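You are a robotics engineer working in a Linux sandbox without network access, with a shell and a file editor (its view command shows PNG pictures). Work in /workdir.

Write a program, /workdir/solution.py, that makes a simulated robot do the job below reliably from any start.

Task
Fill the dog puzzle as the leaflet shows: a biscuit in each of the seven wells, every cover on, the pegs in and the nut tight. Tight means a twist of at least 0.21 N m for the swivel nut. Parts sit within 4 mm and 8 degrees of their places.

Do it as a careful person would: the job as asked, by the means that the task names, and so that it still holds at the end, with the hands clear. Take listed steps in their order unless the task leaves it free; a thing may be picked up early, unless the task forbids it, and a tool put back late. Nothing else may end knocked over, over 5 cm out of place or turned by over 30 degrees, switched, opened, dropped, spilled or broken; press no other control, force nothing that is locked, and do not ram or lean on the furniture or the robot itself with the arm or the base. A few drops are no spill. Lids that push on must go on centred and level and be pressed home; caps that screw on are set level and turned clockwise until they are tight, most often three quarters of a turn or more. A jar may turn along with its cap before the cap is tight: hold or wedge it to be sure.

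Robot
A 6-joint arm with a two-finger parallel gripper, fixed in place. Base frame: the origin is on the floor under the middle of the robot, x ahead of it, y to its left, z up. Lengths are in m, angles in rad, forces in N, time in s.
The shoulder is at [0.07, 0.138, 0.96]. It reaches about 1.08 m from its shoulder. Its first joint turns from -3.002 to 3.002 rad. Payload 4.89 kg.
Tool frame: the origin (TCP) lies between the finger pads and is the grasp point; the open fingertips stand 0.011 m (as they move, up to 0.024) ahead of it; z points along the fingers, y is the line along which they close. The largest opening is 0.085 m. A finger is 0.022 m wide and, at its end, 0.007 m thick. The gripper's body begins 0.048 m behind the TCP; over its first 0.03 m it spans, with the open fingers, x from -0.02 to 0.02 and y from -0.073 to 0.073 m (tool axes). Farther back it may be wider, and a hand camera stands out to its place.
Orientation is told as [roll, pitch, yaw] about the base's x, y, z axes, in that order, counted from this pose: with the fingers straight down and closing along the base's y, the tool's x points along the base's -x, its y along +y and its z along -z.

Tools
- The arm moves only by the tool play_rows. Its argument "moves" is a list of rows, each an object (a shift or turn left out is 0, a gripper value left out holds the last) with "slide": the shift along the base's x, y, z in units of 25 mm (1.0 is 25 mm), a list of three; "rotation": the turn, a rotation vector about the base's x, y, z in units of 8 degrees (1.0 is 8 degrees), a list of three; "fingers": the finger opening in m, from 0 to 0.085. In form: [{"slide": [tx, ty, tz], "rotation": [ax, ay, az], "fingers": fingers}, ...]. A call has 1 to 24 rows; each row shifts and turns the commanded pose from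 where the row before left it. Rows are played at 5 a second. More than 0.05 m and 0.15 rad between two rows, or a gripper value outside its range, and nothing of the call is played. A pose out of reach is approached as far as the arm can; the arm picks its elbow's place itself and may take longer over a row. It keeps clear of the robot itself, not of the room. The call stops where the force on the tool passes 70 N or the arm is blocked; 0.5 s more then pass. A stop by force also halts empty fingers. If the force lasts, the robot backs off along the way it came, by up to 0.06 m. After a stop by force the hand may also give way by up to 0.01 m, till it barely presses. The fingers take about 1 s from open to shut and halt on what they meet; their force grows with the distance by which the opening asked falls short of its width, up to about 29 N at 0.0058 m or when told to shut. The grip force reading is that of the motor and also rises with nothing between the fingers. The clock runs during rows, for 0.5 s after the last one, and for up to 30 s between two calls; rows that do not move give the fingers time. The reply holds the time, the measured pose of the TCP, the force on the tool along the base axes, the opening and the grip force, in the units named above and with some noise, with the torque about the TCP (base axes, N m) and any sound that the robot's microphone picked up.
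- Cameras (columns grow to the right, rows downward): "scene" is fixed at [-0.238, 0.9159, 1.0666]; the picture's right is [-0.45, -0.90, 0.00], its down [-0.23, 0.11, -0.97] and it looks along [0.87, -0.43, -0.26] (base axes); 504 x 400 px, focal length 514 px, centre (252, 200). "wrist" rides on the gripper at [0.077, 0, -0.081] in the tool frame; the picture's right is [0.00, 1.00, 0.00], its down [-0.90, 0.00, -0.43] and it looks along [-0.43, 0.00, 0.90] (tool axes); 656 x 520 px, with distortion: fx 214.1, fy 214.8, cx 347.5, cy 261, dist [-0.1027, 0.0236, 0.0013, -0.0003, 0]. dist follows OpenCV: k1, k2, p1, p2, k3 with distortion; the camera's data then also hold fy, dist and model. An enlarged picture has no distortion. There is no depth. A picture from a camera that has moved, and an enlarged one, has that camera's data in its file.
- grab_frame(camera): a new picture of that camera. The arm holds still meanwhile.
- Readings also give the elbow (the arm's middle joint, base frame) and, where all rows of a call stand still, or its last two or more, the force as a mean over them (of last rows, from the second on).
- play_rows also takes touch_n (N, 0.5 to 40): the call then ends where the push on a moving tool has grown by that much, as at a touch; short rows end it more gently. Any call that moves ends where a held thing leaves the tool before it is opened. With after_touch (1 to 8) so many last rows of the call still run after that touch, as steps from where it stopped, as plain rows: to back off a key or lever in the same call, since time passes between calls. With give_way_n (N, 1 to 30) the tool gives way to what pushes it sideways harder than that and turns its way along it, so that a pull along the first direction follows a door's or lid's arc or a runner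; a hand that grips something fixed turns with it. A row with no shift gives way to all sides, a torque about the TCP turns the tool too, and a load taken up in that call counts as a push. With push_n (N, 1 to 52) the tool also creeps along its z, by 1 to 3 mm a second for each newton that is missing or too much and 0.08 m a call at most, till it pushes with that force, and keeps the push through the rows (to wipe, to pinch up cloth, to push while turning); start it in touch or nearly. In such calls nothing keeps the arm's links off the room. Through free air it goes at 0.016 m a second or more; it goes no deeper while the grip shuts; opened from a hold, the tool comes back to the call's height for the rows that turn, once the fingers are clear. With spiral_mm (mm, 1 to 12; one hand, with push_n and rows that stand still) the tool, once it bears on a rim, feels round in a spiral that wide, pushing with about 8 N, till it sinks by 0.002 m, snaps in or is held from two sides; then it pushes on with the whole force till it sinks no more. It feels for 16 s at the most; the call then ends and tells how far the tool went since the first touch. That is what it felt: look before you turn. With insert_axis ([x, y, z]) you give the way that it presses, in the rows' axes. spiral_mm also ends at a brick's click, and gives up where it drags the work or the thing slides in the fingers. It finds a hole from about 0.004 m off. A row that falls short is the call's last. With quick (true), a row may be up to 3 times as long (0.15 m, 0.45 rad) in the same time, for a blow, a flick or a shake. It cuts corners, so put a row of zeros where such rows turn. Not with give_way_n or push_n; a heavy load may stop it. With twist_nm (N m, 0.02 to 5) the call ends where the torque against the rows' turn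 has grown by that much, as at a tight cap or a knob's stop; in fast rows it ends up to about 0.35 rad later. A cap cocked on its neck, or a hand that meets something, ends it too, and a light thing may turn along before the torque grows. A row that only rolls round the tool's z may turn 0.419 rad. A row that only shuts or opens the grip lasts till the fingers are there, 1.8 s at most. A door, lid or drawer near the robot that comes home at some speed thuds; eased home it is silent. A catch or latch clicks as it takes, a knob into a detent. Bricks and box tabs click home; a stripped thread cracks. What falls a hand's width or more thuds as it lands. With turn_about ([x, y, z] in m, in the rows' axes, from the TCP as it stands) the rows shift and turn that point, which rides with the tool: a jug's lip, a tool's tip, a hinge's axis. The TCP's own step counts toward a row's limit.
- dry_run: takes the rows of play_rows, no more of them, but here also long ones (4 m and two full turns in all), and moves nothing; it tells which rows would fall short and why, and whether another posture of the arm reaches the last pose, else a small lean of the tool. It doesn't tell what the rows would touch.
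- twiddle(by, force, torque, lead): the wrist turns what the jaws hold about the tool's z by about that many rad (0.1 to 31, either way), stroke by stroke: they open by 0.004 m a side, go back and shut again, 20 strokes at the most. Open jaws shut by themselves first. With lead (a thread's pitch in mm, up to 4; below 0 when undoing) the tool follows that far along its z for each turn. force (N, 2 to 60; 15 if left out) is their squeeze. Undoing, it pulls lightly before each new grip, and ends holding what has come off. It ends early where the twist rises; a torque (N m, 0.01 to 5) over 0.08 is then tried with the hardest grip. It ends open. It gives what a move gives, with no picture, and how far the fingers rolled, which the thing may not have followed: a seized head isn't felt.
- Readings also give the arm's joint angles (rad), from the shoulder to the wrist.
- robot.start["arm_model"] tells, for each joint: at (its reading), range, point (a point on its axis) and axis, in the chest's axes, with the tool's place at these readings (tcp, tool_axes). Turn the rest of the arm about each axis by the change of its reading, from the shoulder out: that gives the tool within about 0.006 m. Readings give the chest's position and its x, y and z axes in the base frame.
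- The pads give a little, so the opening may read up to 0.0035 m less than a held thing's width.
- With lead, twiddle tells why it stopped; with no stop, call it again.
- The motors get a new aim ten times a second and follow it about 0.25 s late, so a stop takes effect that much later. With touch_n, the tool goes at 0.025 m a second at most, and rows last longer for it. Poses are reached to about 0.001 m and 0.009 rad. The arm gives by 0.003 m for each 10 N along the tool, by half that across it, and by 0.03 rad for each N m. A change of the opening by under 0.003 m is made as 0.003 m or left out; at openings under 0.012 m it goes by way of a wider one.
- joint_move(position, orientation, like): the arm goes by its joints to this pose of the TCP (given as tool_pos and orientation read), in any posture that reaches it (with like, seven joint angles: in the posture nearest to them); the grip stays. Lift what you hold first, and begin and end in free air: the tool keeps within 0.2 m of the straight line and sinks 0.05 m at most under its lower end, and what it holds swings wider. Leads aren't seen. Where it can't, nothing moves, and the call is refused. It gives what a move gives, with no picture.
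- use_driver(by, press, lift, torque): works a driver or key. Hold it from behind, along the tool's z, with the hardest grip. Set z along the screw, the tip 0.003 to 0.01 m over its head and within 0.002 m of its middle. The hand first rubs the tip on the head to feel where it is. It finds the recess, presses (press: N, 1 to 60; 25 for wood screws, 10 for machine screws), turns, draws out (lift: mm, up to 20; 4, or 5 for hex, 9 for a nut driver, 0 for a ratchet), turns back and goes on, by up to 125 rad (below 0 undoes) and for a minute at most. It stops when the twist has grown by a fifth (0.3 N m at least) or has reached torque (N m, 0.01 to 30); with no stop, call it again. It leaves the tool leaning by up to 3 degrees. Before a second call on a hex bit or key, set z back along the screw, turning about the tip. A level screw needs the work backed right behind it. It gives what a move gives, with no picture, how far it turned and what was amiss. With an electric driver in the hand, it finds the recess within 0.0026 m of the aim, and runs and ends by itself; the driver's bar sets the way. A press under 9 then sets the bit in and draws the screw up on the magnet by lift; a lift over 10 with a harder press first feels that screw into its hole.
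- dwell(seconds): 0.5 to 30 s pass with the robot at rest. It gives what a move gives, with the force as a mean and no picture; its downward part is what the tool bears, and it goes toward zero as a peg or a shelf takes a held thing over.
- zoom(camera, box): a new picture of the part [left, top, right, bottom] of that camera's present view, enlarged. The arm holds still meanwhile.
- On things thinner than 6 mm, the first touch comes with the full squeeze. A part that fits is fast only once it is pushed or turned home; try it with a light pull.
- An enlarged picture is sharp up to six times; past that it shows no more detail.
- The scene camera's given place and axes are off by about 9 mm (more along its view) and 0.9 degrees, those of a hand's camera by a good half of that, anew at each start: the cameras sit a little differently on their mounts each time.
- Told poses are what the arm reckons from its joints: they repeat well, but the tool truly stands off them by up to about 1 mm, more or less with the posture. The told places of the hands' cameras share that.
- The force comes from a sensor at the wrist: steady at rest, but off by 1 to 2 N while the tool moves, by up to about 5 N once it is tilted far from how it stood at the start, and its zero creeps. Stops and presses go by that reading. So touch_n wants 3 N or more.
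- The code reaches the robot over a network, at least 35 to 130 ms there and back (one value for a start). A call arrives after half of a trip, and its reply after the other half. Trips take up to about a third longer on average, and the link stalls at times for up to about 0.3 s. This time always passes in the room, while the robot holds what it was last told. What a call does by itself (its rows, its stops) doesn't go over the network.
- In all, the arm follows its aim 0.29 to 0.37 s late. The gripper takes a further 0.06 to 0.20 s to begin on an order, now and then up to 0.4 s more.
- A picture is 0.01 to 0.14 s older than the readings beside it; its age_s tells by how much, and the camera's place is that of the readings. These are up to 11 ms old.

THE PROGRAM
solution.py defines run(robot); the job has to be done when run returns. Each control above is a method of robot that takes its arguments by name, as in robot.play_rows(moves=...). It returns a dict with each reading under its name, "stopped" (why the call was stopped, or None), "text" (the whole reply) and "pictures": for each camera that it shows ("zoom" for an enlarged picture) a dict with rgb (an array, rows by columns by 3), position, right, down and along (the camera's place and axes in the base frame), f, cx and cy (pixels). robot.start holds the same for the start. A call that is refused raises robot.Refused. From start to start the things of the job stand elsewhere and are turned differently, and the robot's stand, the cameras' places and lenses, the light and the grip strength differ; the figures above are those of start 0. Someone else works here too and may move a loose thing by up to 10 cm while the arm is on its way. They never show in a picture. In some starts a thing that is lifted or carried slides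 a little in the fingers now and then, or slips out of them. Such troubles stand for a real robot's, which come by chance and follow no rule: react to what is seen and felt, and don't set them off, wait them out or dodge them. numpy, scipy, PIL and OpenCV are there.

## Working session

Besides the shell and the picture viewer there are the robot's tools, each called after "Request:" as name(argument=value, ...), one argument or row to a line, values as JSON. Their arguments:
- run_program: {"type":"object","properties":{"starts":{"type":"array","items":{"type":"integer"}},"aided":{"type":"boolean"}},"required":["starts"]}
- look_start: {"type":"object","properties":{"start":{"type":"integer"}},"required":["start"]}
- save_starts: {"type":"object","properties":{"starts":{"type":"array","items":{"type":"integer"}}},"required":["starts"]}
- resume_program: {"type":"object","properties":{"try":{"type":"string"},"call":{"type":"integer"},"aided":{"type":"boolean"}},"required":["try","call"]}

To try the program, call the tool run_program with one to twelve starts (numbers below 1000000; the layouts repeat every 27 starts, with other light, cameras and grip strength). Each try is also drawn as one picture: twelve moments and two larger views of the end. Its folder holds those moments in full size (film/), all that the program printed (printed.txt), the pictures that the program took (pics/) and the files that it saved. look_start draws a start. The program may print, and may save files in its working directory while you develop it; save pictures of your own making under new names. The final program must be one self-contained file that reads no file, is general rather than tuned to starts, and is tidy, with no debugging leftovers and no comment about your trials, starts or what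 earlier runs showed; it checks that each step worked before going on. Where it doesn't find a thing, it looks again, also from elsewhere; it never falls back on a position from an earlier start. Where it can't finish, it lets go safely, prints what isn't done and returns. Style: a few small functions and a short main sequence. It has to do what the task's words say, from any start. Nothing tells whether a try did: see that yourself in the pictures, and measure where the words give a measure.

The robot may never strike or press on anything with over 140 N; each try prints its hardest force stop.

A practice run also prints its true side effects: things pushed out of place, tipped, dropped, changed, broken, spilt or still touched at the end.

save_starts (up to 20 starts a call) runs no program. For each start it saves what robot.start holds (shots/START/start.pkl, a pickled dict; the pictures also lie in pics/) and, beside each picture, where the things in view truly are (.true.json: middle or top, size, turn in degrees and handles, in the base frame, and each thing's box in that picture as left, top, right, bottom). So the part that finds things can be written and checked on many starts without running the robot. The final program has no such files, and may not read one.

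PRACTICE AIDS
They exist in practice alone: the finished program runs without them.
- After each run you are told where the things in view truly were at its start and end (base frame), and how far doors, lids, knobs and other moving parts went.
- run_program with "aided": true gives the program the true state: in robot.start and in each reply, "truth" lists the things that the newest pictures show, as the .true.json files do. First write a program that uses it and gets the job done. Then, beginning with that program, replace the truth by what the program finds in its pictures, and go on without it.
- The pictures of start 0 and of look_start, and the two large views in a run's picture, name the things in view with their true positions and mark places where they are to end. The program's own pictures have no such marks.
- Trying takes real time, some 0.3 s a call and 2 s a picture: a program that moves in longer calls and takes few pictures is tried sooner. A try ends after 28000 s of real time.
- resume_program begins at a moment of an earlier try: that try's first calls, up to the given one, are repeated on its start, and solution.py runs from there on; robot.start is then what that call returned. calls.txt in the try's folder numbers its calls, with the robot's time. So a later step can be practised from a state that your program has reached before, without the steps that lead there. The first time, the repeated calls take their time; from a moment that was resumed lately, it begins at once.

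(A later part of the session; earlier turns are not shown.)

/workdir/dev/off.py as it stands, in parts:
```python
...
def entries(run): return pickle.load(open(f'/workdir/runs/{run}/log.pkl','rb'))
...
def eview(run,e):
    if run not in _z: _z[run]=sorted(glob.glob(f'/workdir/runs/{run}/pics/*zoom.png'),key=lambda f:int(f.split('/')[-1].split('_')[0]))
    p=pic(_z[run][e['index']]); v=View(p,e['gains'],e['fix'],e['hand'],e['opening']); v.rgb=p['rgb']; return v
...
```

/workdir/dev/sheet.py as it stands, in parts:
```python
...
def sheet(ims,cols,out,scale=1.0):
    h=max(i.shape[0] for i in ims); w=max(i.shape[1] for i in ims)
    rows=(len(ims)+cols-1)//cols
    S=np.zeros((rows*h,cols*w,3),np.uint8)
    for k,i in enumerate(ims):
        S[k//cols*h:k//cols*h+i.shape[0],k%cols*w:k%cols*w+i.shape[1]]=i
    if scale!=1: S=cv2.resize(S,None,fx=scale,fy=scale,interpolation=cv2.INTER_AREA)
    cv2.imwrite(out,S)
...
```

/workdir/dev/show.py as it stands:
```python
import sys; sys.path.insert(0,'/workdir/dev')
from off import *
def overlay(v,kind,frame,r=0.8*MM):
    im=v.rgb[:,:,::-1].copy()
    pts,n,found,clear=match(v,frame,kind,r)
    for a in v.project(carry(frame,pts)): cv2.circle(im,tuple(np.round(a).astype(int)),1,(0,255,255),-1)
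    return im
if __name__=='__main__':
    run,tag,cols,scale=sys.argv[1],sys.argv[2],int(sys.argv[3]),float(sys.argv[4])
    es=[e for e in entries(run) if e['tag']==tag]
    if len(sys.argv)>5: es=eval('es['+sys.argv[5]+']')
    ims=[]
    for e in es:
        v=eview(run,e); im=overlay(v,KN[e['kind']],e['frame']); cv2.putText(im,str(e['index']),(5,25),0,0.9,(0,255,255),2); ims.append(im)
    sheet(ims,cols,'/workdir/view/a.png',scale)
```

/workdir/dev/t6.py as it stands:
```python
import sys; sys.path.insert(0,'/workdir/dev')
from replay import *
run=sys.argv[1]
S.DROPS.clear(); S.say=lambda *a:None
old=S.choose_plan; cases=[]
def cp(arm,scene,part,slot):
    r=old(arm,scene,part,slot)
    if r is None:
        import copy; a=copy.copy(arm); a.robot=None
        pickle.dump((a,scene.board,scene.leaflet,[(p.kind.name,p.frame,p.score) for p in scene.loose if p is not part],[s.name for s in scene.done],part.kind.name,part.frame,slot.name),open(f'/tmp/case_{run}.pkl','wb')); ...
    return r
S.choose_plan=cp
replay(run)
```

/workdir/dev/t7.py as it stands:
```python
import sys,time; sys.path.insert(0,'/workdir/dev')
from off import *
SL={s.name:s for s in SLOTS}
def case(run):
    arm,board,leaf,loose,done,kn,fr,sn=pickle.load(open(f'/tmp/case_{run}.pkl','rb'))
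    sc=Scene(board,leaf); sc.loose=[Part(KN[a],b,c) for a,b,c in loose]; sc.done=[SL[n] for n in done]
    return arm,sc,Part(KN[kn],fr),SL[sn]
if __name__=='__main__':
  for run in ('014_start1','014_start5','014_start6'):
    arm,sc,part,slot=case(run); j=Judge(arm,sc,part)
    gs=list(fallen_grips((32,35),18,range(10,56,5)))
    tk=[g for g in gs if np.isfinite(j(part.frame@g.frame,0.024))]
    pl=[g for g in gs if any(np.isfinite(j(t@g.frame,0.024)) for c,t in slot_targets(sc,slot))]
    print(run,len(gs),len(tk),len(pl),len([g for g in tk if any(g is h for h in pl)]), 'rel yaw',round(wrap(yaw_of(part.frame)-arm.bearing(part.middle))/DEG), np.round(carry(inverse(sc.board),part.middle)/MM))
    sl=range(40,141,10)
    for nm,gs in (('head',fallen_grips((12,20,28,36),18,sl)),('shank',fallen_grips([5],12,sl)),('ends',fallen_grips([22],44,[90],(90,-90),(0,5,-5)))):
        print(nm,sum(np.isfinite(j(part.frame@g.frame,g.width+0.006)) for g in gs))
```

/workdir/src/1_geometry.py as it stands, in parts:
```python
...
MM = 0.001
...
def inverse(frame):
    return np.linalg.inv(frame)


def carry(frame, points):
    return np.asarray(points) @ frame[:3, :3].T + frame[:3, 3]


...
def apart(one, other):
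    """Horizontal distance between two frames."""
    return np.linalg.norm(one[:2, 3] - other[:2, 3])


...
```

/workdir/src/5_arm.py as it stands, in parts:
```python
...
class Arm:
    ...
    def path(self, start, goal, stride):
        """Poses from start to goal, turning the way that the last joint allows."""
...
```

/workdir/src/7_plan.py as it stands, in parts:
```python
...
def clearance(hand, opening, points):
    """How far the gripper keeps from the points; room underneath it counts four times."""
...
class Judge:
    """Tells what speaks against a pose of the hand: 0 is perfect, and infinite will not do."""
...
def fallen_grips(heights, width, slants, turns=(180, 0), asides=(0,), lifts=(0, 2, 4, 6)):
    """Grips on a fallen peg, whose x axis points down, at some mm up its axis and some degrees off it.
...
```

Request:
run_program(
  starts=[1,4,6,8,9,10],
)

```text
start 1: the program ran to its end; ended at 588 s after 318 calls; force stops 0; side effects: none; picture: runs/015_start1/film.png
truly, at the start (base frame, m): dog puzzle board middle [0.599, 0.511, 0.765], turned -41.0 degrees; dog biscuit middle [0.329, 0.849, 0.749], turned -25.0 degrees; dog biscuit middle [0.367, 0.81, 0.749], turned -5.0 degrees; dog biscuit middle [0.405, 0.772, 0.749], turned 15.0 degrees; dog biscuit middle [0.443, 0.733, 0.749], turned 35.0 degrees; dog biscuit middle [0.386, 0.867, 0.749], turned 55.0 degrees; dog biscuit middle [0.424, 0.828, 0.749], turned 75.0 degrees; dog biscuit middle [0.462, 0.79, 0.749], turned 95.0 degrees; puzzle slider middle [0.999, 0.384, 0.755], turned -138.0 degrees; puzzle slider middle [0.932, 0.222, 0.755], turned 34.0 degrees; swivel bone middle [0.351, 0.614, 0.745], turned 50.0 degrees; locking peg middle [0.825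, 0.361, 0.762], turned 127.0 degrees; locking peg middle [0.74, 0.162, 0.762], turned 139.0 degrees; locking peg middle [0.846, 0.054, 0.762], turned 166.0 degrees; round lid middle [0.801, 0.553, 0.757], turned 62.0 degrees; square lid middle [0.727, 0.633, 0.757], turned 115.0 degrees
truly, at the end (base frame, m): dog puzzle board middle [0.599, 0.511, 0.765], turned -41.0 degrees; dog biscuit middle [0.329, 0.849, 0.749], turned -25.0 degrees; dog biscuit middle [0.367, 0.81, 0.749], turned -5.0 degrees; dog biscuit middle [0.405, 0.772, 0.749], turned 15.0 degrees; dog biscuit middle [0.679, 0.526, 0.753], turned 22.0 degrees; dog biscuit middle [0.386, 0.867, 0.749], turned 55.0 degrees; dog biscuit middle [0.424, 0.828, 0.749], turned 75.0 degrees; dog biscuit middle [0.462, 0.79, 0.749], turned 95.0 degrees; puzzle slider middle [0.841, 0.563, 0.755], turned 85.0 degrees; puzzle slider middle [0.932, 0.222, 0.755], turned 34.0 degrees; swivel bone middle [0.351, 0.614, 0.745], turned 50.0 degrees; locking peg middle [0.825, 0.361, 0.762], turned 127.0 degrees; locking peg middle [0.74, 0.162, 0.762], turned 139.0 degrees; locking peg middle [0.846, 0.054, 0.762], turned 166.0 degrees; round lid middle [0.886, 0.55, 0.757], turned 50.0 degrees; square lid middle [0.73, 0.641, 0.757], turned 113.0 degrees
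biscuit 5: the biscuit slipped out of the fingers
slider 1: the slider slipped out of the fingers
slider 1: the slider lay on its side
slider 1: the slider lay on its side
slider 1: the slider lay on its side
slider 1: the slider lay on its side
slider 1: the slider lay on its side
slider 1: the slider lay on its side
slider 1: the slider lay on its side
slider 1: the slider lay on its side
slider 1: the slider lay on its side
slider 1: the slider lay on its side
slider 1: the slider lay on its side
slider 1: the slider lay on its side
slider 1: the slider lay on its side
Stopped: slider 1 could not be put in
Not done: slider 1, bone, peg 1, peg 3, nut, hexagonal lid.

start 4: the program ran to its end; ended at 513 s after 305 calls; force stops 0; side effects: none; picture: runs/015_start4/film.png
truly, at the start (base frame, m): dog puzzle board middle [0.54, 0.455, 0.765], turned -126.0 degrees; dog biscuit middle [0.292, 0.804, 0.749], turned -27.0 degrees; dog biscuit middle [0.329, 0.765, 0.749], turned -7.0 degrees; dog biscuit middle [0.367, 0.725, 0.749], turned 13.0 degrees; dog biscuit middle [0.404, 0.686, 0.749], turned 33.0 degrees; dog biscuit middle [0.349, 0.821, 0.749], turned 53.0 degrees; dog biscuit middle [0.387, 0.782, 0.749], turned 73.0 degrees; dog biscuit middle [0.424, 0.742, 0.749], turned 93.0 degrees; puzzle slider middle [0.757, 0.239, 0.755], turned -55.0 degrees; puzzle slider middle [0.64, 0.206, 0.755], turned 35.0 degrees; swivel bone middle [0.213, 0.623, 0.745], turned 151.0 degrees; locking peg middle [0.583, 0.263, 0.762], turned 180.0 degrees; locking peg middle [0.856, 0.146, 0.762], turned -89.0 degrees; locking peg middle [0.927, 0.196, 0.762], turned 7.0 degrees; round lid middle [0.811, 0.412, 0.757], turned -93.0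 degrees; square lid middle [0.771, 0.142, 0.757], turned 153.0 degrees
truly, at the end (base frame, m): dog puzzle board middle [0.54, 0.455, 0.765], turned -126.0 degrees; dog biscuit middle [0.292, 0.804, 0.749], turned -27.0 degrees; dog biscuit middle [0.329, 0.765, 0.749], turned -7.0 degrees; dog biscuit middle [0.367, 0.725, 0.749], turned 13.0 degrees; dog biscuit middle [0.563, 0.377, 0.753], turned 47.0 degrees; dog biscuit middle [0.349, 0.821, 0.749], turned 53.0 degrees; dog biscuit middle [0.387, 0.782, 0.749], turned 73.0 degrees; dog biscuit middle [0.424, 0.742, 0.749], turned 93.0 degrees; puzzle slider middle [0.757, 0.239, 0.755], turned -55.0 degrees; puzzle slider middle [0.466, 0.459, 0.782], turned 54.0 degrees; swivel bone middle [0.614, 0.488, 0.772], turned -126.0 degrees; locking peg middle [0.443, 0.429, 0.771], turned 138.0 degrees; locking peg middle [0.652, 0.54, 0.781], turned 52.0 degrees; locking peg middle [0.927, 0.196, 0.762], turned 7.0 degrees; round lid middle [0.811, 0.412, 0.757], turned -93.0 degrees; square lid middle [0.771, 0.142, 0.757], turned 153.0 degrees
biscuit 5: the biscuit slipped out of the fingers
slider 1: the slider slipped out of the fingers
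bone: the bone slipped out of the fingers
peg 1: the peg slipped out of the fingers
peg 3: the peg slipped out of the fingers
nut: the nut slipped out of the fingers
hexagonal lid: the hexagonal lid slipped out of the fingers
The puzzle is filled and closed.

start 6: the program ran to its end; ended at 980 s after 521 calls; force stops 0; side effects: none; picture: runs/015_start6/film.png
truly, at the start (base frame, m): dog puzzle board middle [0.595, 0.574, 0.765], turned -39.0 degrees; dog biscuit middle [0.338, 0.877, 0.749], turned -28.0 degrees; dog biscuit middle [0.373, 0.836, 0.749], turned -8.0 degrees; dog biscuit middle [0.409, 0.796, 0.749], turned 12.0 degrees; dog biscuit middle [0.445, 0.756, 0.749], turned 32.0 degrees; dog biscuit middle [0.395, 0.892, 0.749], turned 52.0 degrees; dog biscuit middle [0.431, 0.851, 0.749], turned 72.0 degrees; dog biscuit middle [0.467, 0.811, 0.749], turned 92.0 degrees; puzzle slider middle [0.538, 0.382, 0.755], turned -172.0 degrees; puzzle slider middle [0.785, 0.327, 0.755], turned -126.0 degrees; swivel bone middle [0.245, 0.728, 0.745], turned 156.0 degrees; locking peg middle [0.753, 0.629, 0.762], turned 166.0 degrees; locking peg middle [0.682, 0.254, 0.762], turned 18.0 degrees; locking peg middle [0.887, 0.502, 0.762], turned -170.0 degrees; round lid middle [0.408, 0.518, 0.757], turned 154.0 degrees; square lid middle [0.691, 0.336, 0.757], turned 111.0 degrees
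truly, at the end (base frame, m): dog puzzle board middle [0.595, 0.574, 0.765], turned -39.0 degrees; dog biscuit middle [0.338, 0.877, 0.749], turned -28.0 degrees; dog biscuit middle [0.373, 0.836, 0.749], turned -8.0 degrees; dog biscuit middle [0.409, 0.796, 0.749], turned 12.0 degrees; dog biscuit middle [0.676, 0.592, 0.753], turned 26.0 degrees; dog biscuit middle [0.395, 0.892, 0.749], turned 52.0 degrees; dog biscuit middle [0.431, 0.851, 0.749], turned 72.0 degrees; dog biscuit middle [0.467, 0.811, 0.749], turned 92.0 degrees; puzzle slider middle [0.587, 0.5, 0.782], turned 141.0 degrees; puzzle slider middle [0.785, 0.327, 0.755], turned -126.0 degrees; swivel bone middle [0.567, 0.65, 0.772], turned -39.0 degrees; locking peg middle [0.617, 0.476, 0.771], turned 101.0 degrees; locking peg middle [0.516, 0.69, 0.781], turned 62.0 degrees; locking peg middle [0.838, 0.552, 0.749], turned -116.0 degrees; round lid middle [0.408, 0.518, 0.757], turned 154.0 degrees; square lid middle [0.691, 0.336, 0.757], turned 111.0 degrees
biscuit 5: the biscuit slipped out of the fingers
slider 1: the slider slipped out of the fingers
bone: the bone slipped out of the fingers
peg 1: the peg slipped out of the fingers
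peg 3: the peg slipped out of the fingers
nut: the nut is not where it was
nut: the nut slipped out of the fingers
hexagonal lid: the hexagonal lid slipped out of the fingers
hexagonal lid: the hexagonal lid lay on its side
hexagonal lid: the hexagonal lid lay on its side
hexagonal lid: the hexagonal lid lay on its side
hexagonal lid: the hexagonal lid lay on its side
hexagonal lid: the hexagonal lid lay on its side
hexagonal lid: the hexagonal lid lay on its side
hexagonal lid: the hexagonal lid lay on its side
hexagonal lid: the hexagonal lid lay on its side
hexagonal lid: the hexagonal lid lay on its side
hexagonal lid: the hexagonal lid lay on its side
hexagonal lid: the hexagonal lid lay on its side
hexagonal lid: the hexagonal lid lay on its side
hexagonal lid: the hexagonal lid lay on its side
Stopped: hexagonal lid could not be put in
Not done: hexagonal lid.

start 8: the program ran to its end; ended at 697 s after 387 calls; force stops 0; side effects: none; picture: runs/015_start8/film.png
truly, at the start (base frame, m): dog puzzle board middle [0.607, 0.53, 0.765], turned -36.0 degrees; dog biscuit middle [0.313, 0.839, 0.749], turned -47.0 degrees; dog biscuit middle [0.334, 0.789, 0.749], turned -27.0 degrees; dog biscuit middle [0.355, 0.739, 0.749], turned -7.0 degrees; dog biscuit middle [0.376, 0.689, 0.749], turned 13.0 degrees; dog biscuit middle [0.372, 0.834, 0.749], turned 33.0 degrees; dog biscuit middle [0.393, 0.784, 0.749], turned 53.0 degrees; dog biscuit middle [0.414, 0.735, 0.749], turned 73.0 degrees; puzzle slider middle [0.888, 0.451, 0.755], turned -179.0 degrees; puzzle slider middle [1.016, 0.343, 0.755], turned -19.0 degrees; swivel bone middle [0.269, 0.612, 0.745], turned 142.0 degrees; locking peg middle [0.93, 0.366, 0.762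], turned -65.0 degrees; locking peg middle [0.567, 0.295, 0.762], turned -6.0 degrees; locking peg middle [0.763, 0.358, 0.762], turned 31.0 degrees; round lid middle [0.677, 0.284, 0.757], turned 24.0 degrees; square lid middle [0.51, 0.347, 0.757], turned 105.0 degrees
truly, at the end (base frame, m): dog puzzle board middle [0.606, 0.531, 0.765], turned -37.0 degrees; dog biscuit middle [0.315, 0.835, 0.749], turned -48.0 degrees; dog biscuit middle [0.335, 0.785, 0.749], turned -28.0 degrees; dog biscuit middle [0.356, 0.735, 0.749], turned -8.0 degrees; dog biscuit middle [0.449, 0.65, 0.745], turned 18.0 degrees; dog biscuit middle [0.374, 0.83, 0.749], turned 32.0 degrees; dog biscuit middle [0.395, 0.78, 0.749], turned 52.0 degrees; dog biscuit middle [0.684, 0.552, 0.753], turned 58.0 degrees; puzzle slider middle [0.602, 0.456, 0.782], turned 143.0 degrees; puzzle slider middle [1.016, 0.343, 0.755], turned -19.0 degrees; swivel bone middle [0.574, 0.604, 0.772], turned -37.0 degrees; locking peg middle [0.522, 0.643, 0.781], turned -41.0 degrees; locking peg middle [0.558, 0.636, 0.786], turned 91.0 degrees; locking peg middle [0.632, 0.434, 0.771], turned -71.0 degrees; round lid middle [0.677, 0.284, 0.757], turned 24.0 degrees; square lid middle [0.51, 0.347, 0.757], turned 105.0 degrees
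biscuit 5: the biscuit slipped out of the fingers
biscuit 5: the biscuit slipped out of the fingers
slider 1: the slider slipped out of the fingers
bone: the bone slipped out of the fingers
peg 1: the peg slipped out of the fingers
peg 3: the peg slipped out of the fingers
peg 3: what looked like a peg does not have its shape
nut: what looked like a nut does not have its shape
nut: the nut is not where it was
nut: the nut slipped out of the fingers
nut: what looked like a nut does not have its shape
nut: what looked like a nut does not have its shape
nut: what looked like a nut does not have its shape
nut: what looked like a nut does not have its shape
nut: what looked like a nut does not have its shape
nut: the nut is not where it was
nut: what looked like a nut does not have its shape
nut: the nut is not where it was
nut: what looked like a nut does not have its shape
nut: what looked like a nut does not have its shape
nut: the nut is not where it was
Stopped: nut could not be put in
Not done: nut, hexagonal lid.

start 9: the program ran to its end; ended at 629 s after 354 calls; force stops 0; side effects: none; picture: runs/015_start9/film.png
truly, at the start (base frame, m): dog puzzle board middle [0.392, 0.52, 0.765], turned 48.0 degrees; dog biscuit middle [0.151, 0.765, 0.749], turned -19.0 degrees; dog biscuit middle [0.193, 0.731, 0.749], turned 1.0 degrees; dog biscuit middle [0.235, 0.697, 0.749], turned 21.0 degrees; dog biscuit middle [0.277, 0.663, 0.749], turned 41.0 degrees; dog biscuit middle [0.206, 0.79, 0.749], turned 61.0 degrees; dog biscuit middle [0.247, 0.756, 0.749], turned 81.0 degrees; dog biscuit middle [0.289, 0.722, 0.749], turned 101.0 degrees; puzzle slider middle [0.813, 0.263, 0.755], turned 61.0 degrees; puzzle slider middle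 [0.493, 0.333, 0.755], turned -131.0 degrees; swivel bone middle [0.074, 0.589, 0.745], turned -82.0 degrees; locking peg middle [0.559, 0.395, 0.762], turned 82.0 degrees; locking peg middle [0.584, 0.483, 0.762], turned -92.0 degrees; locking peg middle [0.562, 0.094, 0.762], turned 143.0 degrees; round lid middle [0.707, 0.135, 0.757], turned -121.0 degrees; square lid middle [0.684, 0.429, 0.757], turned 162.0 degrees
truly, at the end (base frame, m): dog puzzle board middle [0.392, 0.519, 0.765], turned 48.0 degrees; dog biscuit middle [0.168, 0.788, 0.749], turned -76.0 degrees; dog biscuit middle [0.185, 0.726, 0.749], turned 6.0 degrees; dog biscuit middle [0.229, 0.697, 0.749], turned 27.0 degrees; dog biscuit middle [0.376, 0.599, 0.753], turned 28.0 degrees; dog biscuit middle [0.194, 0.782, 0.749], turned 66.0 degrees; dog biscuit middle [0.242, 0.75, 0.749], turned 84.0 degrees; dog biscuit middle [0.29, 0.73, 0.749], turned 103.0 degrees; puzzle slider middle [0.813, 0.263, 0.755], turned 61.0 degrees; puzzle slider middle [0.466, 0.509, 0.782], turned -132.0 degrees; swivel bone middle [0.315, 0.494, 0.772], turned 50.0 degrees; locking peg middle [0.491, 0.537, 0.771], turned 100.0 degrees; locking peg middle [0.273, 0.445, 0.781], turned -123.0 degrees; locking peg middle [0.562, 0.094, 0.762], turned 143.0 degrees; round lid middle [0.707, 0.135, 0.757], turned -121.0 degrees; square lid middle [0.684, 0.429, 0.757], turned 162.0 degrees
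biscuit 5: the biscuit slipped out of the fingers
slider 1: the slider slipped out of the fingers
bone: the bone slipped out of the fingers
peg 1: the peg slipped out of the fingers
peg 3: the peg slipped out of the fingers
peg 3: the peg slipped out of the fingers
nut: the nut slipped out of the fingers
hexagonal lid: the hexagonal lid slipped out of the fingers
The puzzle is filled and closed.

start 10: the program ran to its end; ended at 722 s after 412 calls; force stops 0; side effects: none; picture: runs/015_start10/film.png
truly, at the start (base frame, m): dog puzzle board middle [0.559, 0.523, 0.765], turned 51.0 degrees; dog biscuit middle [0.317, 0.863, 0.749], turned -42.0 degrees; dog biscuit middle [0.342, 0.815, 0.749], turned -22.0 degrees; dog biscuit middle [0.367, 0.768, 0.749], turned -2.0 degrees; dog biscuit middle [0.392, 0.72, 0.749], turned 18.0 degrees; dog biscuit middle [0.376, 0.864, 0.749], turned 38.0 degrees; dog biscuit middle [0.401, 0.816, 0.749], turned 58.0 degrees; dog biscuit middle [0.426, 0.768, 0.749], turned 78.0 degrees; puzzle slider middle [0.884, 0.508, 0.755], turned -141.0 degrees; puzzle slider middle [0.582, 0.27, 0.755], turned 154.0 degrees; swivel bone middle [0.306, 0.587, 0.745], turned 121.0 degrees; locking peg middle [0.835, 0.165, 0.762], turned -95.0 degrees; locking peg middle [0.857, 0.427, 0.762], turned 60.0 degrees; locking peg middle [0.893, 0.159, 0.762], turned -147.0 degrees; round lid middle [0.685, 0.18, 0.757], turned 128.0 degrees; square lid middle [0.728, 0.376, 0.757], turned -134.0 degrees
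truly, at the end (base frame, m): dog puzzle board middle [0.559, 0.523, 0.765], turned 51.0 degrees; dog biscuit middle [0.317, 0.863, 0.749], turned -42.0 degrees; dog biscuit middle [0.342, 0.815, 0.749], turned -22.0 degrees; dog biscuit middle [0.367, 0.768, 0.749], turned -2.0 degrees; dog biscuit middle [0.542, 0.595, 0.753], turned -26.0 degrees; dog biscuit middle [0.376, 0.864, 0.749], turned 38.0 degrees; dog biscuit middle [0.401, 0.816, 0.749], turned 58.0 degrees; dog biscuit middle [0.426, 0.768, 0.749], turned 78.0 degrees; puzzle slider middle [0.884, 0.508, 0.755], turned -141.0 degrees; puzzle slider middle [0.633, 0.516, 0.782], turned -129.0 degrees; swivel bone middle [0.484, 0.493, 0.772], turned 51.0 degrees; locking peg middle [0.657, 0.546, 0.771], turned -44.0 degrees; locking peg middle [0.659, 0.462, 0.749], turned 174.0 degrees; locking peg middle [0.445, 0.443, 0.781], turned -29.0 degrees; round lid middle [0.685, 0.18, 0.757], turned 128.0 degrees; square lid middle [0.728, 0.376, 0.757], turned -134.0 degrees
biscuit 5: the biscuit slipped out of the fingers
slider 1: the slider slipped out of the fingers
bone: the bone slipped out of the fingers
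peg 1: the peg slipped out of the fingers
peg 1: the peg cannot be gripped where it lies
peg 3: the peg slipped out of the fingers
nut: the nut slipped out of the fingers
nut: there is no room to push
nut: what looked like a nut does not have its shape
nut: what looked like a nut does not have its shape
nut: what looked like a nut does not have its shape
nut: what looked like a nut does not have its shape
nut: what looked like a nut does not have its shape
nut: what looked like a nut does not have its shape
nut: what looked like a nut does not have its shape
nut: what looked like a nut does not have its shape
nut: what looked like a nut does not have its shape
nut: what looked like a nut does not have its shape
nut: what looked like a nut does not have its shape
nut: what looked like a nut does not have its shape
Stopped: nut could not be put in
Not done: nut, hexagonal lid.
```

```bash
cd /workdir; cat > dev/lg.sh <<'E'
#!/bin/bash
# lg.sh RUN FROM [N]
grep -v -e '^  well' -e '^  board' -e INJ -e 'STOP inj' -e 'slipped' -e overlook /workdir/runs/$1/log.txt | sed 's/np.float64//g; s/  */ /g; s/[()]//g' | cut -c1-${W:-150} | sed -n "/^$2/,\$p" | head -${3:-40}
E
chmod +x dev/lg.sh; dev/lg.sh 015_start1 'slider 1' 24; echo; dev/lg.sh 015_start6 'hexa' 22; echo; dev/lg.sh 015_start10 nut 20; echo;  dev/lg.sh 015_start8 nut 26
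```

```text
slider 1 81
 seen [0.999 0.3841 0.7402] 41.94 0.97 1.
 grip 17.7 26.6 [ 0.2055 -0.0627 -0.1722] roll 14.1 2. lean 30. 30. False
 LOST [0.632 0.6778 0.8563] 0. 19.5
slider 1 103
 placed slider 1 [2.17 0.02] 0.4 0.53
 search [0.98, [0.933, 0.221, 0.749], 0.79, [0.73, 0.559, 0.761]]
 seen [0.7368 0.5574 0.767 ] -178.84 0.79 0.31
 examined [0.7386 0.5612 0.7626] 96.83 122.49 0.73
 pushed 0.77 [-0.3 0.2 0.3] 0.
 search [0.98, [0.933, 0.221, 0.749], 0.72, [0.756, 0.564, 0.761]]
 SETBACK the slider lay on its side
slider 1 142
 seen [0.7668 0.5628 0.7608] 179.16 0.79 0.5
 examined [0.7667 0.5647 0.7627] 95.64 122.2 0.73
 pushed 0.65 [-0.8 0.3 0.1] 8.
 search [0.98, [0.933, 0.221, 0.749], 0.73, [0.762, 0.566, 0.761]]
 SETBACK the slider lay on its side
slider 1 177
 seen [0.7727 0.5641 0.7615] 177.82 0.8 0.5
 examined [0.7723 0.5651 0.7629] 93.87 122.28 0.82
 pushed 0.07 [-0.7 -0.3 0.2] 8.
 search [0.98, [0.933, 0.221, 0.749], 0.72, [0.768, 0.566, 0.761]]
 SETBACK the slider lay on its side

hexagonal lid 450
 seen [0.8028 0.2403 0.74 ] -0.26 0.97 0.86
 grip 17.6 29.1 [-0.08 -0.5 1.42] roll 6.69 5.91 lean 0. 0. True
 LOST [0.7725 0.3742 0.8573] 0. 23.9
hexagonal lid 469
 placed hexagonal lid [-0. 0.] -0. 0.
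 search [0.83, [0.841, 0.166, 0.751]]
 seen [0.8448 0.1644 0.7399] -11.05 0.84 0.25
 examined [0.8366 0.1746 0.7638] -118.76 121.22 0.78
 pushed -9.24 [-0.2 0.2 0. ] 0.
 search [0.85, [0.838, 0.172, 0.759]]
 SETBACK the hexagonal lid lay on its side
hexagonal lid 508
 seen [0.832 0.1794 0.7654] -64.18 0.85 0.41
 examined [0.8349 0.1816 0.7638] -117.15 121.22 0.77
 pushed -0.27 [0.5 0. 2.7] 0.
 search [0.85, [0.835, 0.185, 0.759]]
 SETBACK the hexagonal lid lay on its side
hexagonal lid 548
 seen [0.8293 0.1922 0.7653] -63.38 0.85 0.42
 examined [0.8317 0.1943 0.764 ] -73.18 121.48 0.8
 pushed -10.33 [-0.9 0.8 0.1] 0.

nut 431
 seen [0.9321 0.2307 0.7402] 0. 0.97 0.97
 grip 29. 36. [0.32 0.37 0.02] roll -6.28 -1.15 lean 0. 0. True
 LOST [0.4851 0.4935 0.8434] 0. 20.5
nut 453
 search [0.56, [0.649, 0.698, 0.748], 0.78, [0.575, 0.455, 0.784]]
 seen [0.5817 0.4472 0.779 ] 150. 0.77 0.21
 examined [0.5829 0.446 0.7766] 116.36 123.47 0.48
 SETBACK there is no room to push
nut 474
 seen [0.5834 0.4459 0.7762] 116.36 1. 0.7
 SETBACK what looked like a nut does not have its shape
nut 492
 seen [0.5836 0.4459 0.776 ] 116.36 1. 0.7
 SETBACK what looked like a nut does not have its shape
nut 511
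 seen [0.6488 0.6976 0.7402] -0. 0.56 0.
 SETBACK what looked like a nut does not have its shape
nut 532
 seen [0.5834 0.4458 0.776 ] 116.36 1. 0.73

nut 401
 seen [0.1527 0.301 0.7403] 0. 0.57 0.38
 SETBACK what looked like a nut does not have its shape
nut 416
 SETBACK the nut is not where it was
nut 428
 seen [0.8473 0.1988 0.7403] 0. 0.97 1.
 grip 30. 44. [-0.01 0.76 1.06] roll -4.67 -1.45 lean 0. 0. True
 LOST [0.5725 0.6057 0.844 ] 0. 34.
nut 455
 search [0.51, [0.475, 0.661, 0.748], 0.57, [0.334, 1.097, 0.748], 0.57, [0.153, 0.301, 0.748], 0.53, [0.065, 0.626, 0.748], 0.92, [0.588, 0.589, 0.77
 seen [0.5917 0.5875 0.7674] 0. 0.83 0.45
 SETBACK what looked like a nut does not have its shape
nut 482
 seen [0.5912 0.5858 0.7674] 0. 0.87 0.37
 SETBACK what looked like a nut does not have its shape
nut 507
 seen [0.3341 1.0935 0.7403] -0. 0.57 0.15
 SETBACK what looked like a nut does not have its shape
nut 525
 seen [0.4846 0.6677 0.7403] 0. 0.51 0.16
 SETBACK what looked like a nut does not have its shape
nut 570
 seen [0.0648 0.6191 0.7403] 0. 0.53 0.23
 SETBACK what looked like a nut does not have its shape
nut 590
```

```bash
cd /workdir; python3 - <<'E'
import sys; sys.path.insert(0,'/workdir/dev')
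from show import *
ims=[]
for run,kind,sl in (('015_start1','slider',slice(0,3)),('015_start6','hexagonal lid',slice(0,3)),('015_start10','nut',slice(0,3)),('015_start8','nut',slice(3,6))):
    es=[e for e in entries(run) if e['tag']=='examine' and e['kind']==kind][sl]
    for e in es:
        v=eview(run,e); im=v.rgb[:,:,::-1].copy(); cv2.putText(im,run[4:]+' '+str(e['index']),(5,25),0,0.9,(0,255,255),2); ims.append(im)
sheet(ims,6,'/workdir/view/a.png',0.4)
E
```

```text
(no output)
```

View /workdir/view/a.png

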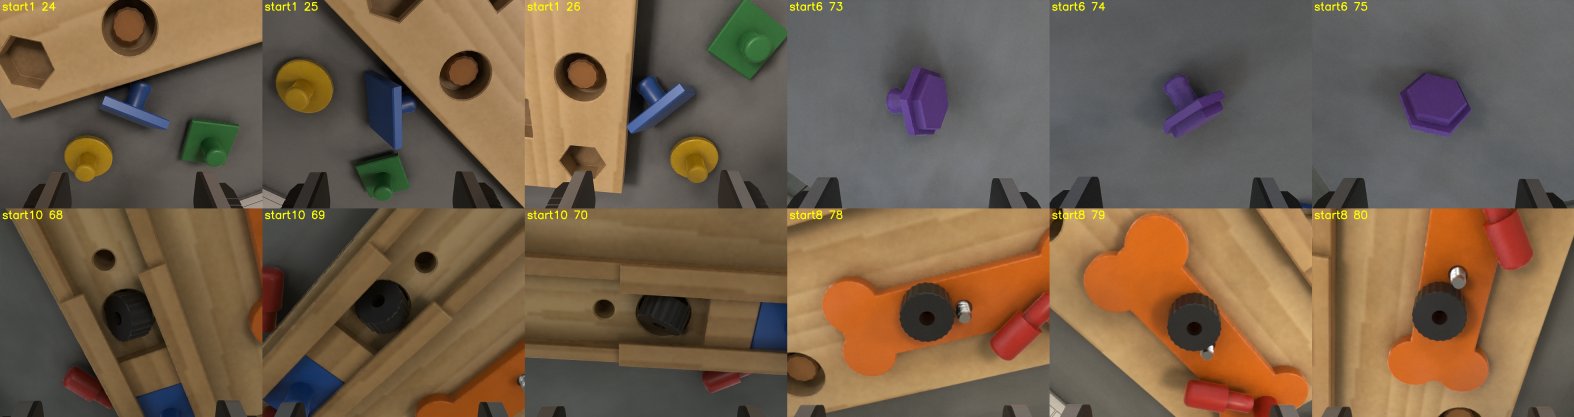

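```bash
cd /workdir; W=130 dev/lg.sh 015_start8 'biscuit 5' 16; echo; W=130 dev/lg.sh 015_start9 'peg 3' 24; echo; W=130 dev/lg.sh 015_start10 'peg 1' 8; grep -h -A1 -e 'lean [345][0-9].* True' runs/015_*/log.txt | sed 's/  */ /g' | cut -c1-130; grep -h -c SPIRAL runs/015_*/log.txt | xargs
```

```text
biscuit 5 29
 seen [0.3744 0.6908 0.7437] 0. 0.95 0.94
 grip 22.8 4.8 [0.28 0.02 0.18] roll 4.65 6.42 lean 0. 0. True
 LOST [0.5601 0.6079 0.8448] 20.5 0.1
biscuit 5 54
 search [0.71, [0.373, 0.835, 0.749], 0.93, [0.332, 0.791, 0.749], 0.92, [0.353, 0.74, 0.749], 0.79, [0.315, 0.844, 0.749], 0.75, 
 seen [0.4473 0.6492 0.7438] -0. 0.93 0.91
 examined [0.4484 0.6492 0.7413] -118.19 7.67 0.68
 grip 21.7 3.7 [0.66 1.27 1.99] roll -46.21 6.42 lean 7.67 0. True
 LOST [0.6844 0.5531 0.8434] 20.5 0.
biscuit 5 89
 search [0.71, [0.373, 0.835, 0.749], 0.93, [0.332, 0.791, 0.749], 0.92, [0.353, 0.74, 0.749], 0.79, [0.315, 0.844, 0.749], 0.75, 
 seen [0.4138 0.731 0.7438] 0. 0.95 0.92
 grip 22.8 7.2 [ 0.3641 0.0651 -0.1461] roll 5.33 6.43 lean 0. 0. True
 held [-0.7 1.4 0.01 0. 0. 0. 0.96] [ 0.52 1.46 -1.3 2.29 -2.96 -0.02 1. ]
 down [ 0.0365 -0.7829 0.5176] [0.5 0.1 0. ]

peg 3 323
 seen [0.3928 0.7728 0.7466] 150. 0.97 0.87
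 examined [0.3928 0.7728 0.7471] 149.18 91.2 0.94
 grip 17.5 20.4 [ 0.3264 0.3035 -0.7592] roll -101.05 -0.31 lean 36.2 55. True
 LOST [0.2937 0.4998 0.8601] 0. 15.9
peg 3 357
 placed peg 3 [-2.06 1.75] -0. 0.36
 search [0.94, [0.561, 0.094, 0.765], 0.88, [0.23, 0.633, 0.747]]
 seen [0.253 0.6195 0.7477] 150. 0.88 0.29
 examined [0.252 0.618 0.7471] 144.18 90.87 0.85
 grip 20.4 19.6 [0.03 0.72 2.95] roll -112.13 -0.39 lean 35.87 55. True
 held [-1.48 0.55 -2.1 -0. -0. -0. 0.5 ] [ 0.86 -1.22 -0.94 -1.66 -4.47 -2.4 0.66]
 down [-0.46 0.14 19.3 ] [-4.2 1.3 -0.2]
 STOP stopped in row 6: the held thing left the tool; the commanded pose is now the measured one
 LOST [0.2904 0.4667 0.819 ] 0. 15.
peg 3 410
 placed peg 3 [-0.52 1.84] -0. 0.3
 search [0.94, [0.561, 0.094, 0.765], 0.92, [0.165, 0.403, 0.747]]
 seen [0.1419 0.3897 0.7473] 30. 0.92 0.39
 examined [0.1425 0.3889 0.7471] 33.22 90.14 0.99
 grip 17.5 19.2 [ 0.3729 -0.1455 0.2993] roll -23.36 89.79 lean 0.14 0. False
 held [-0. 0.55 0.48 -0. 0. -0. 1. ] [ 0.36 0.58 0.09 0. 0.13 -0.18 1. ]
 put down [ 1.36 -0.96 -0.59] [-0.5 -0.5 4.1]
peg 3 457

peg 1 222
 seen [0.8559 0.4272 0.7402] 0. 0.92 0.97
 grip 17.5 35.2 [-0.2399 0.0374 -0.5206] roll -108.58 17.96 lean 4. 4. True
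 LOST [0.7824 0.4708 0.8714] 0. 25.8
peg 1 244
 placed peg 1 [-0.78 -3.7 ] 0. 0.26
 placed peg 3 [-2.3 1.29] -0. 0.37
 search [0.84, [0.835, 0.166, 0.767], 0.83, [0.893, 0.159, 0.767], 0.8, [0.659, 0.458, 0.749]]
 grip 17.5 35.6 [ 0.01 0.07 -0.3 ] roll 102.47 0.24 lean 41.13 50. True
 held [-0.48 0. -0.58 -0. 0. -0. 0.69] [-0.31 0.63 -0.98 0.6 0.11 0.72 0.69]
--
 grip 17.7 28. [0.2669 0.3332 0.2491] roll 106.63 -150.28 lean 40.72 50. True
 held [ 0.04 0.66 0.05 0. -0. 0. 0.74] [ 1.5 0.89 -0.4 0.23 -1.66 0.27 0.94]
--
 grip 17.7 27.2 [ 0.1302 -0.2157 0.1289] roll 7.32 124.36 lean 35.52 55. True
 held [ 2.28 0.41 -3.27 -0. 0. 0. 0.73] [-1.6 0.14 0.85 -0.41 2.02 0.57 0.91]
--
 grip 17.5 20.4 [ 0.3264 0.3035 -0.7592] roll -101.05 -0.31 lean 36.2 55. True
 INJECTED 14 18
--
 grip 20.4 19.6 [0.03 0.72 2.95] roll -112.13 -0.39 lean 35.87 55. True
 held [-1.48 0.55 -2.1 -0. -0. -0. 0.5 ] [ 0.86 -1.22 -0.94 -1.66 -4.47 -2.4 0.66]
--
 grip 17.5 19.6 [-0.6 0.16 -0.02] roll -101.31 -0.38 lean 35.86 55. True
 held [ 0.19 0.51 0.27 -0. 0. -0. 0.75] [ 0.46 0.13 -0.17 -0.46 0.12 -0.66 0.78]
0 0 0 0 0 1
```

```bash
cd /workdir; python3 dev/t6.py 015_start10 | tail -1; cat > /tmp/t.py <<'E'
import sys,time; sys.path.insert(0,'/workdir/dev')
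from t7 import *
arm,sc,part,slot=case('015_start10'); j=Judge(arm,sc,part)
l=inverse(sc.board)@part.frame; print(np.round(l[:3,3]/MM,1),np.round(l[:3,2],2),np.round(l[:3,0],2))
print([(p.kind.name,np.round(carry(inverse(sc.board),p.middle)/MM).tolist(),round(p.score,2)) for p in sc.loose if apart(p.frame,part.frame)<0.12])
for nm,gs in (('head',fallen_grips((12,20,28,36),18,range(60,141,10))),('shank',fallen_grips([5],12,range(60,141,10))),('ends',fallen_grips([22],44,[90],(90,-90),(0,5,-5)))):
    gs=list(gs); print(nm,sum(np.isfinite(j(part.frame@g.frame,g.width+0.006)) for g in gs), max(clearance(part.frame@g.frame,g.width+.006,j.points) for g in gs))
E
python3 /tmp/t.py
```

```text
END x
[  33.5 -104.6  -17.3] [-0.86 -0.51 -0.01] [ 0.01  0.01 -1.  ]
[]
head 0 0.0
shank 0 0.0
ends 0 0.0
```

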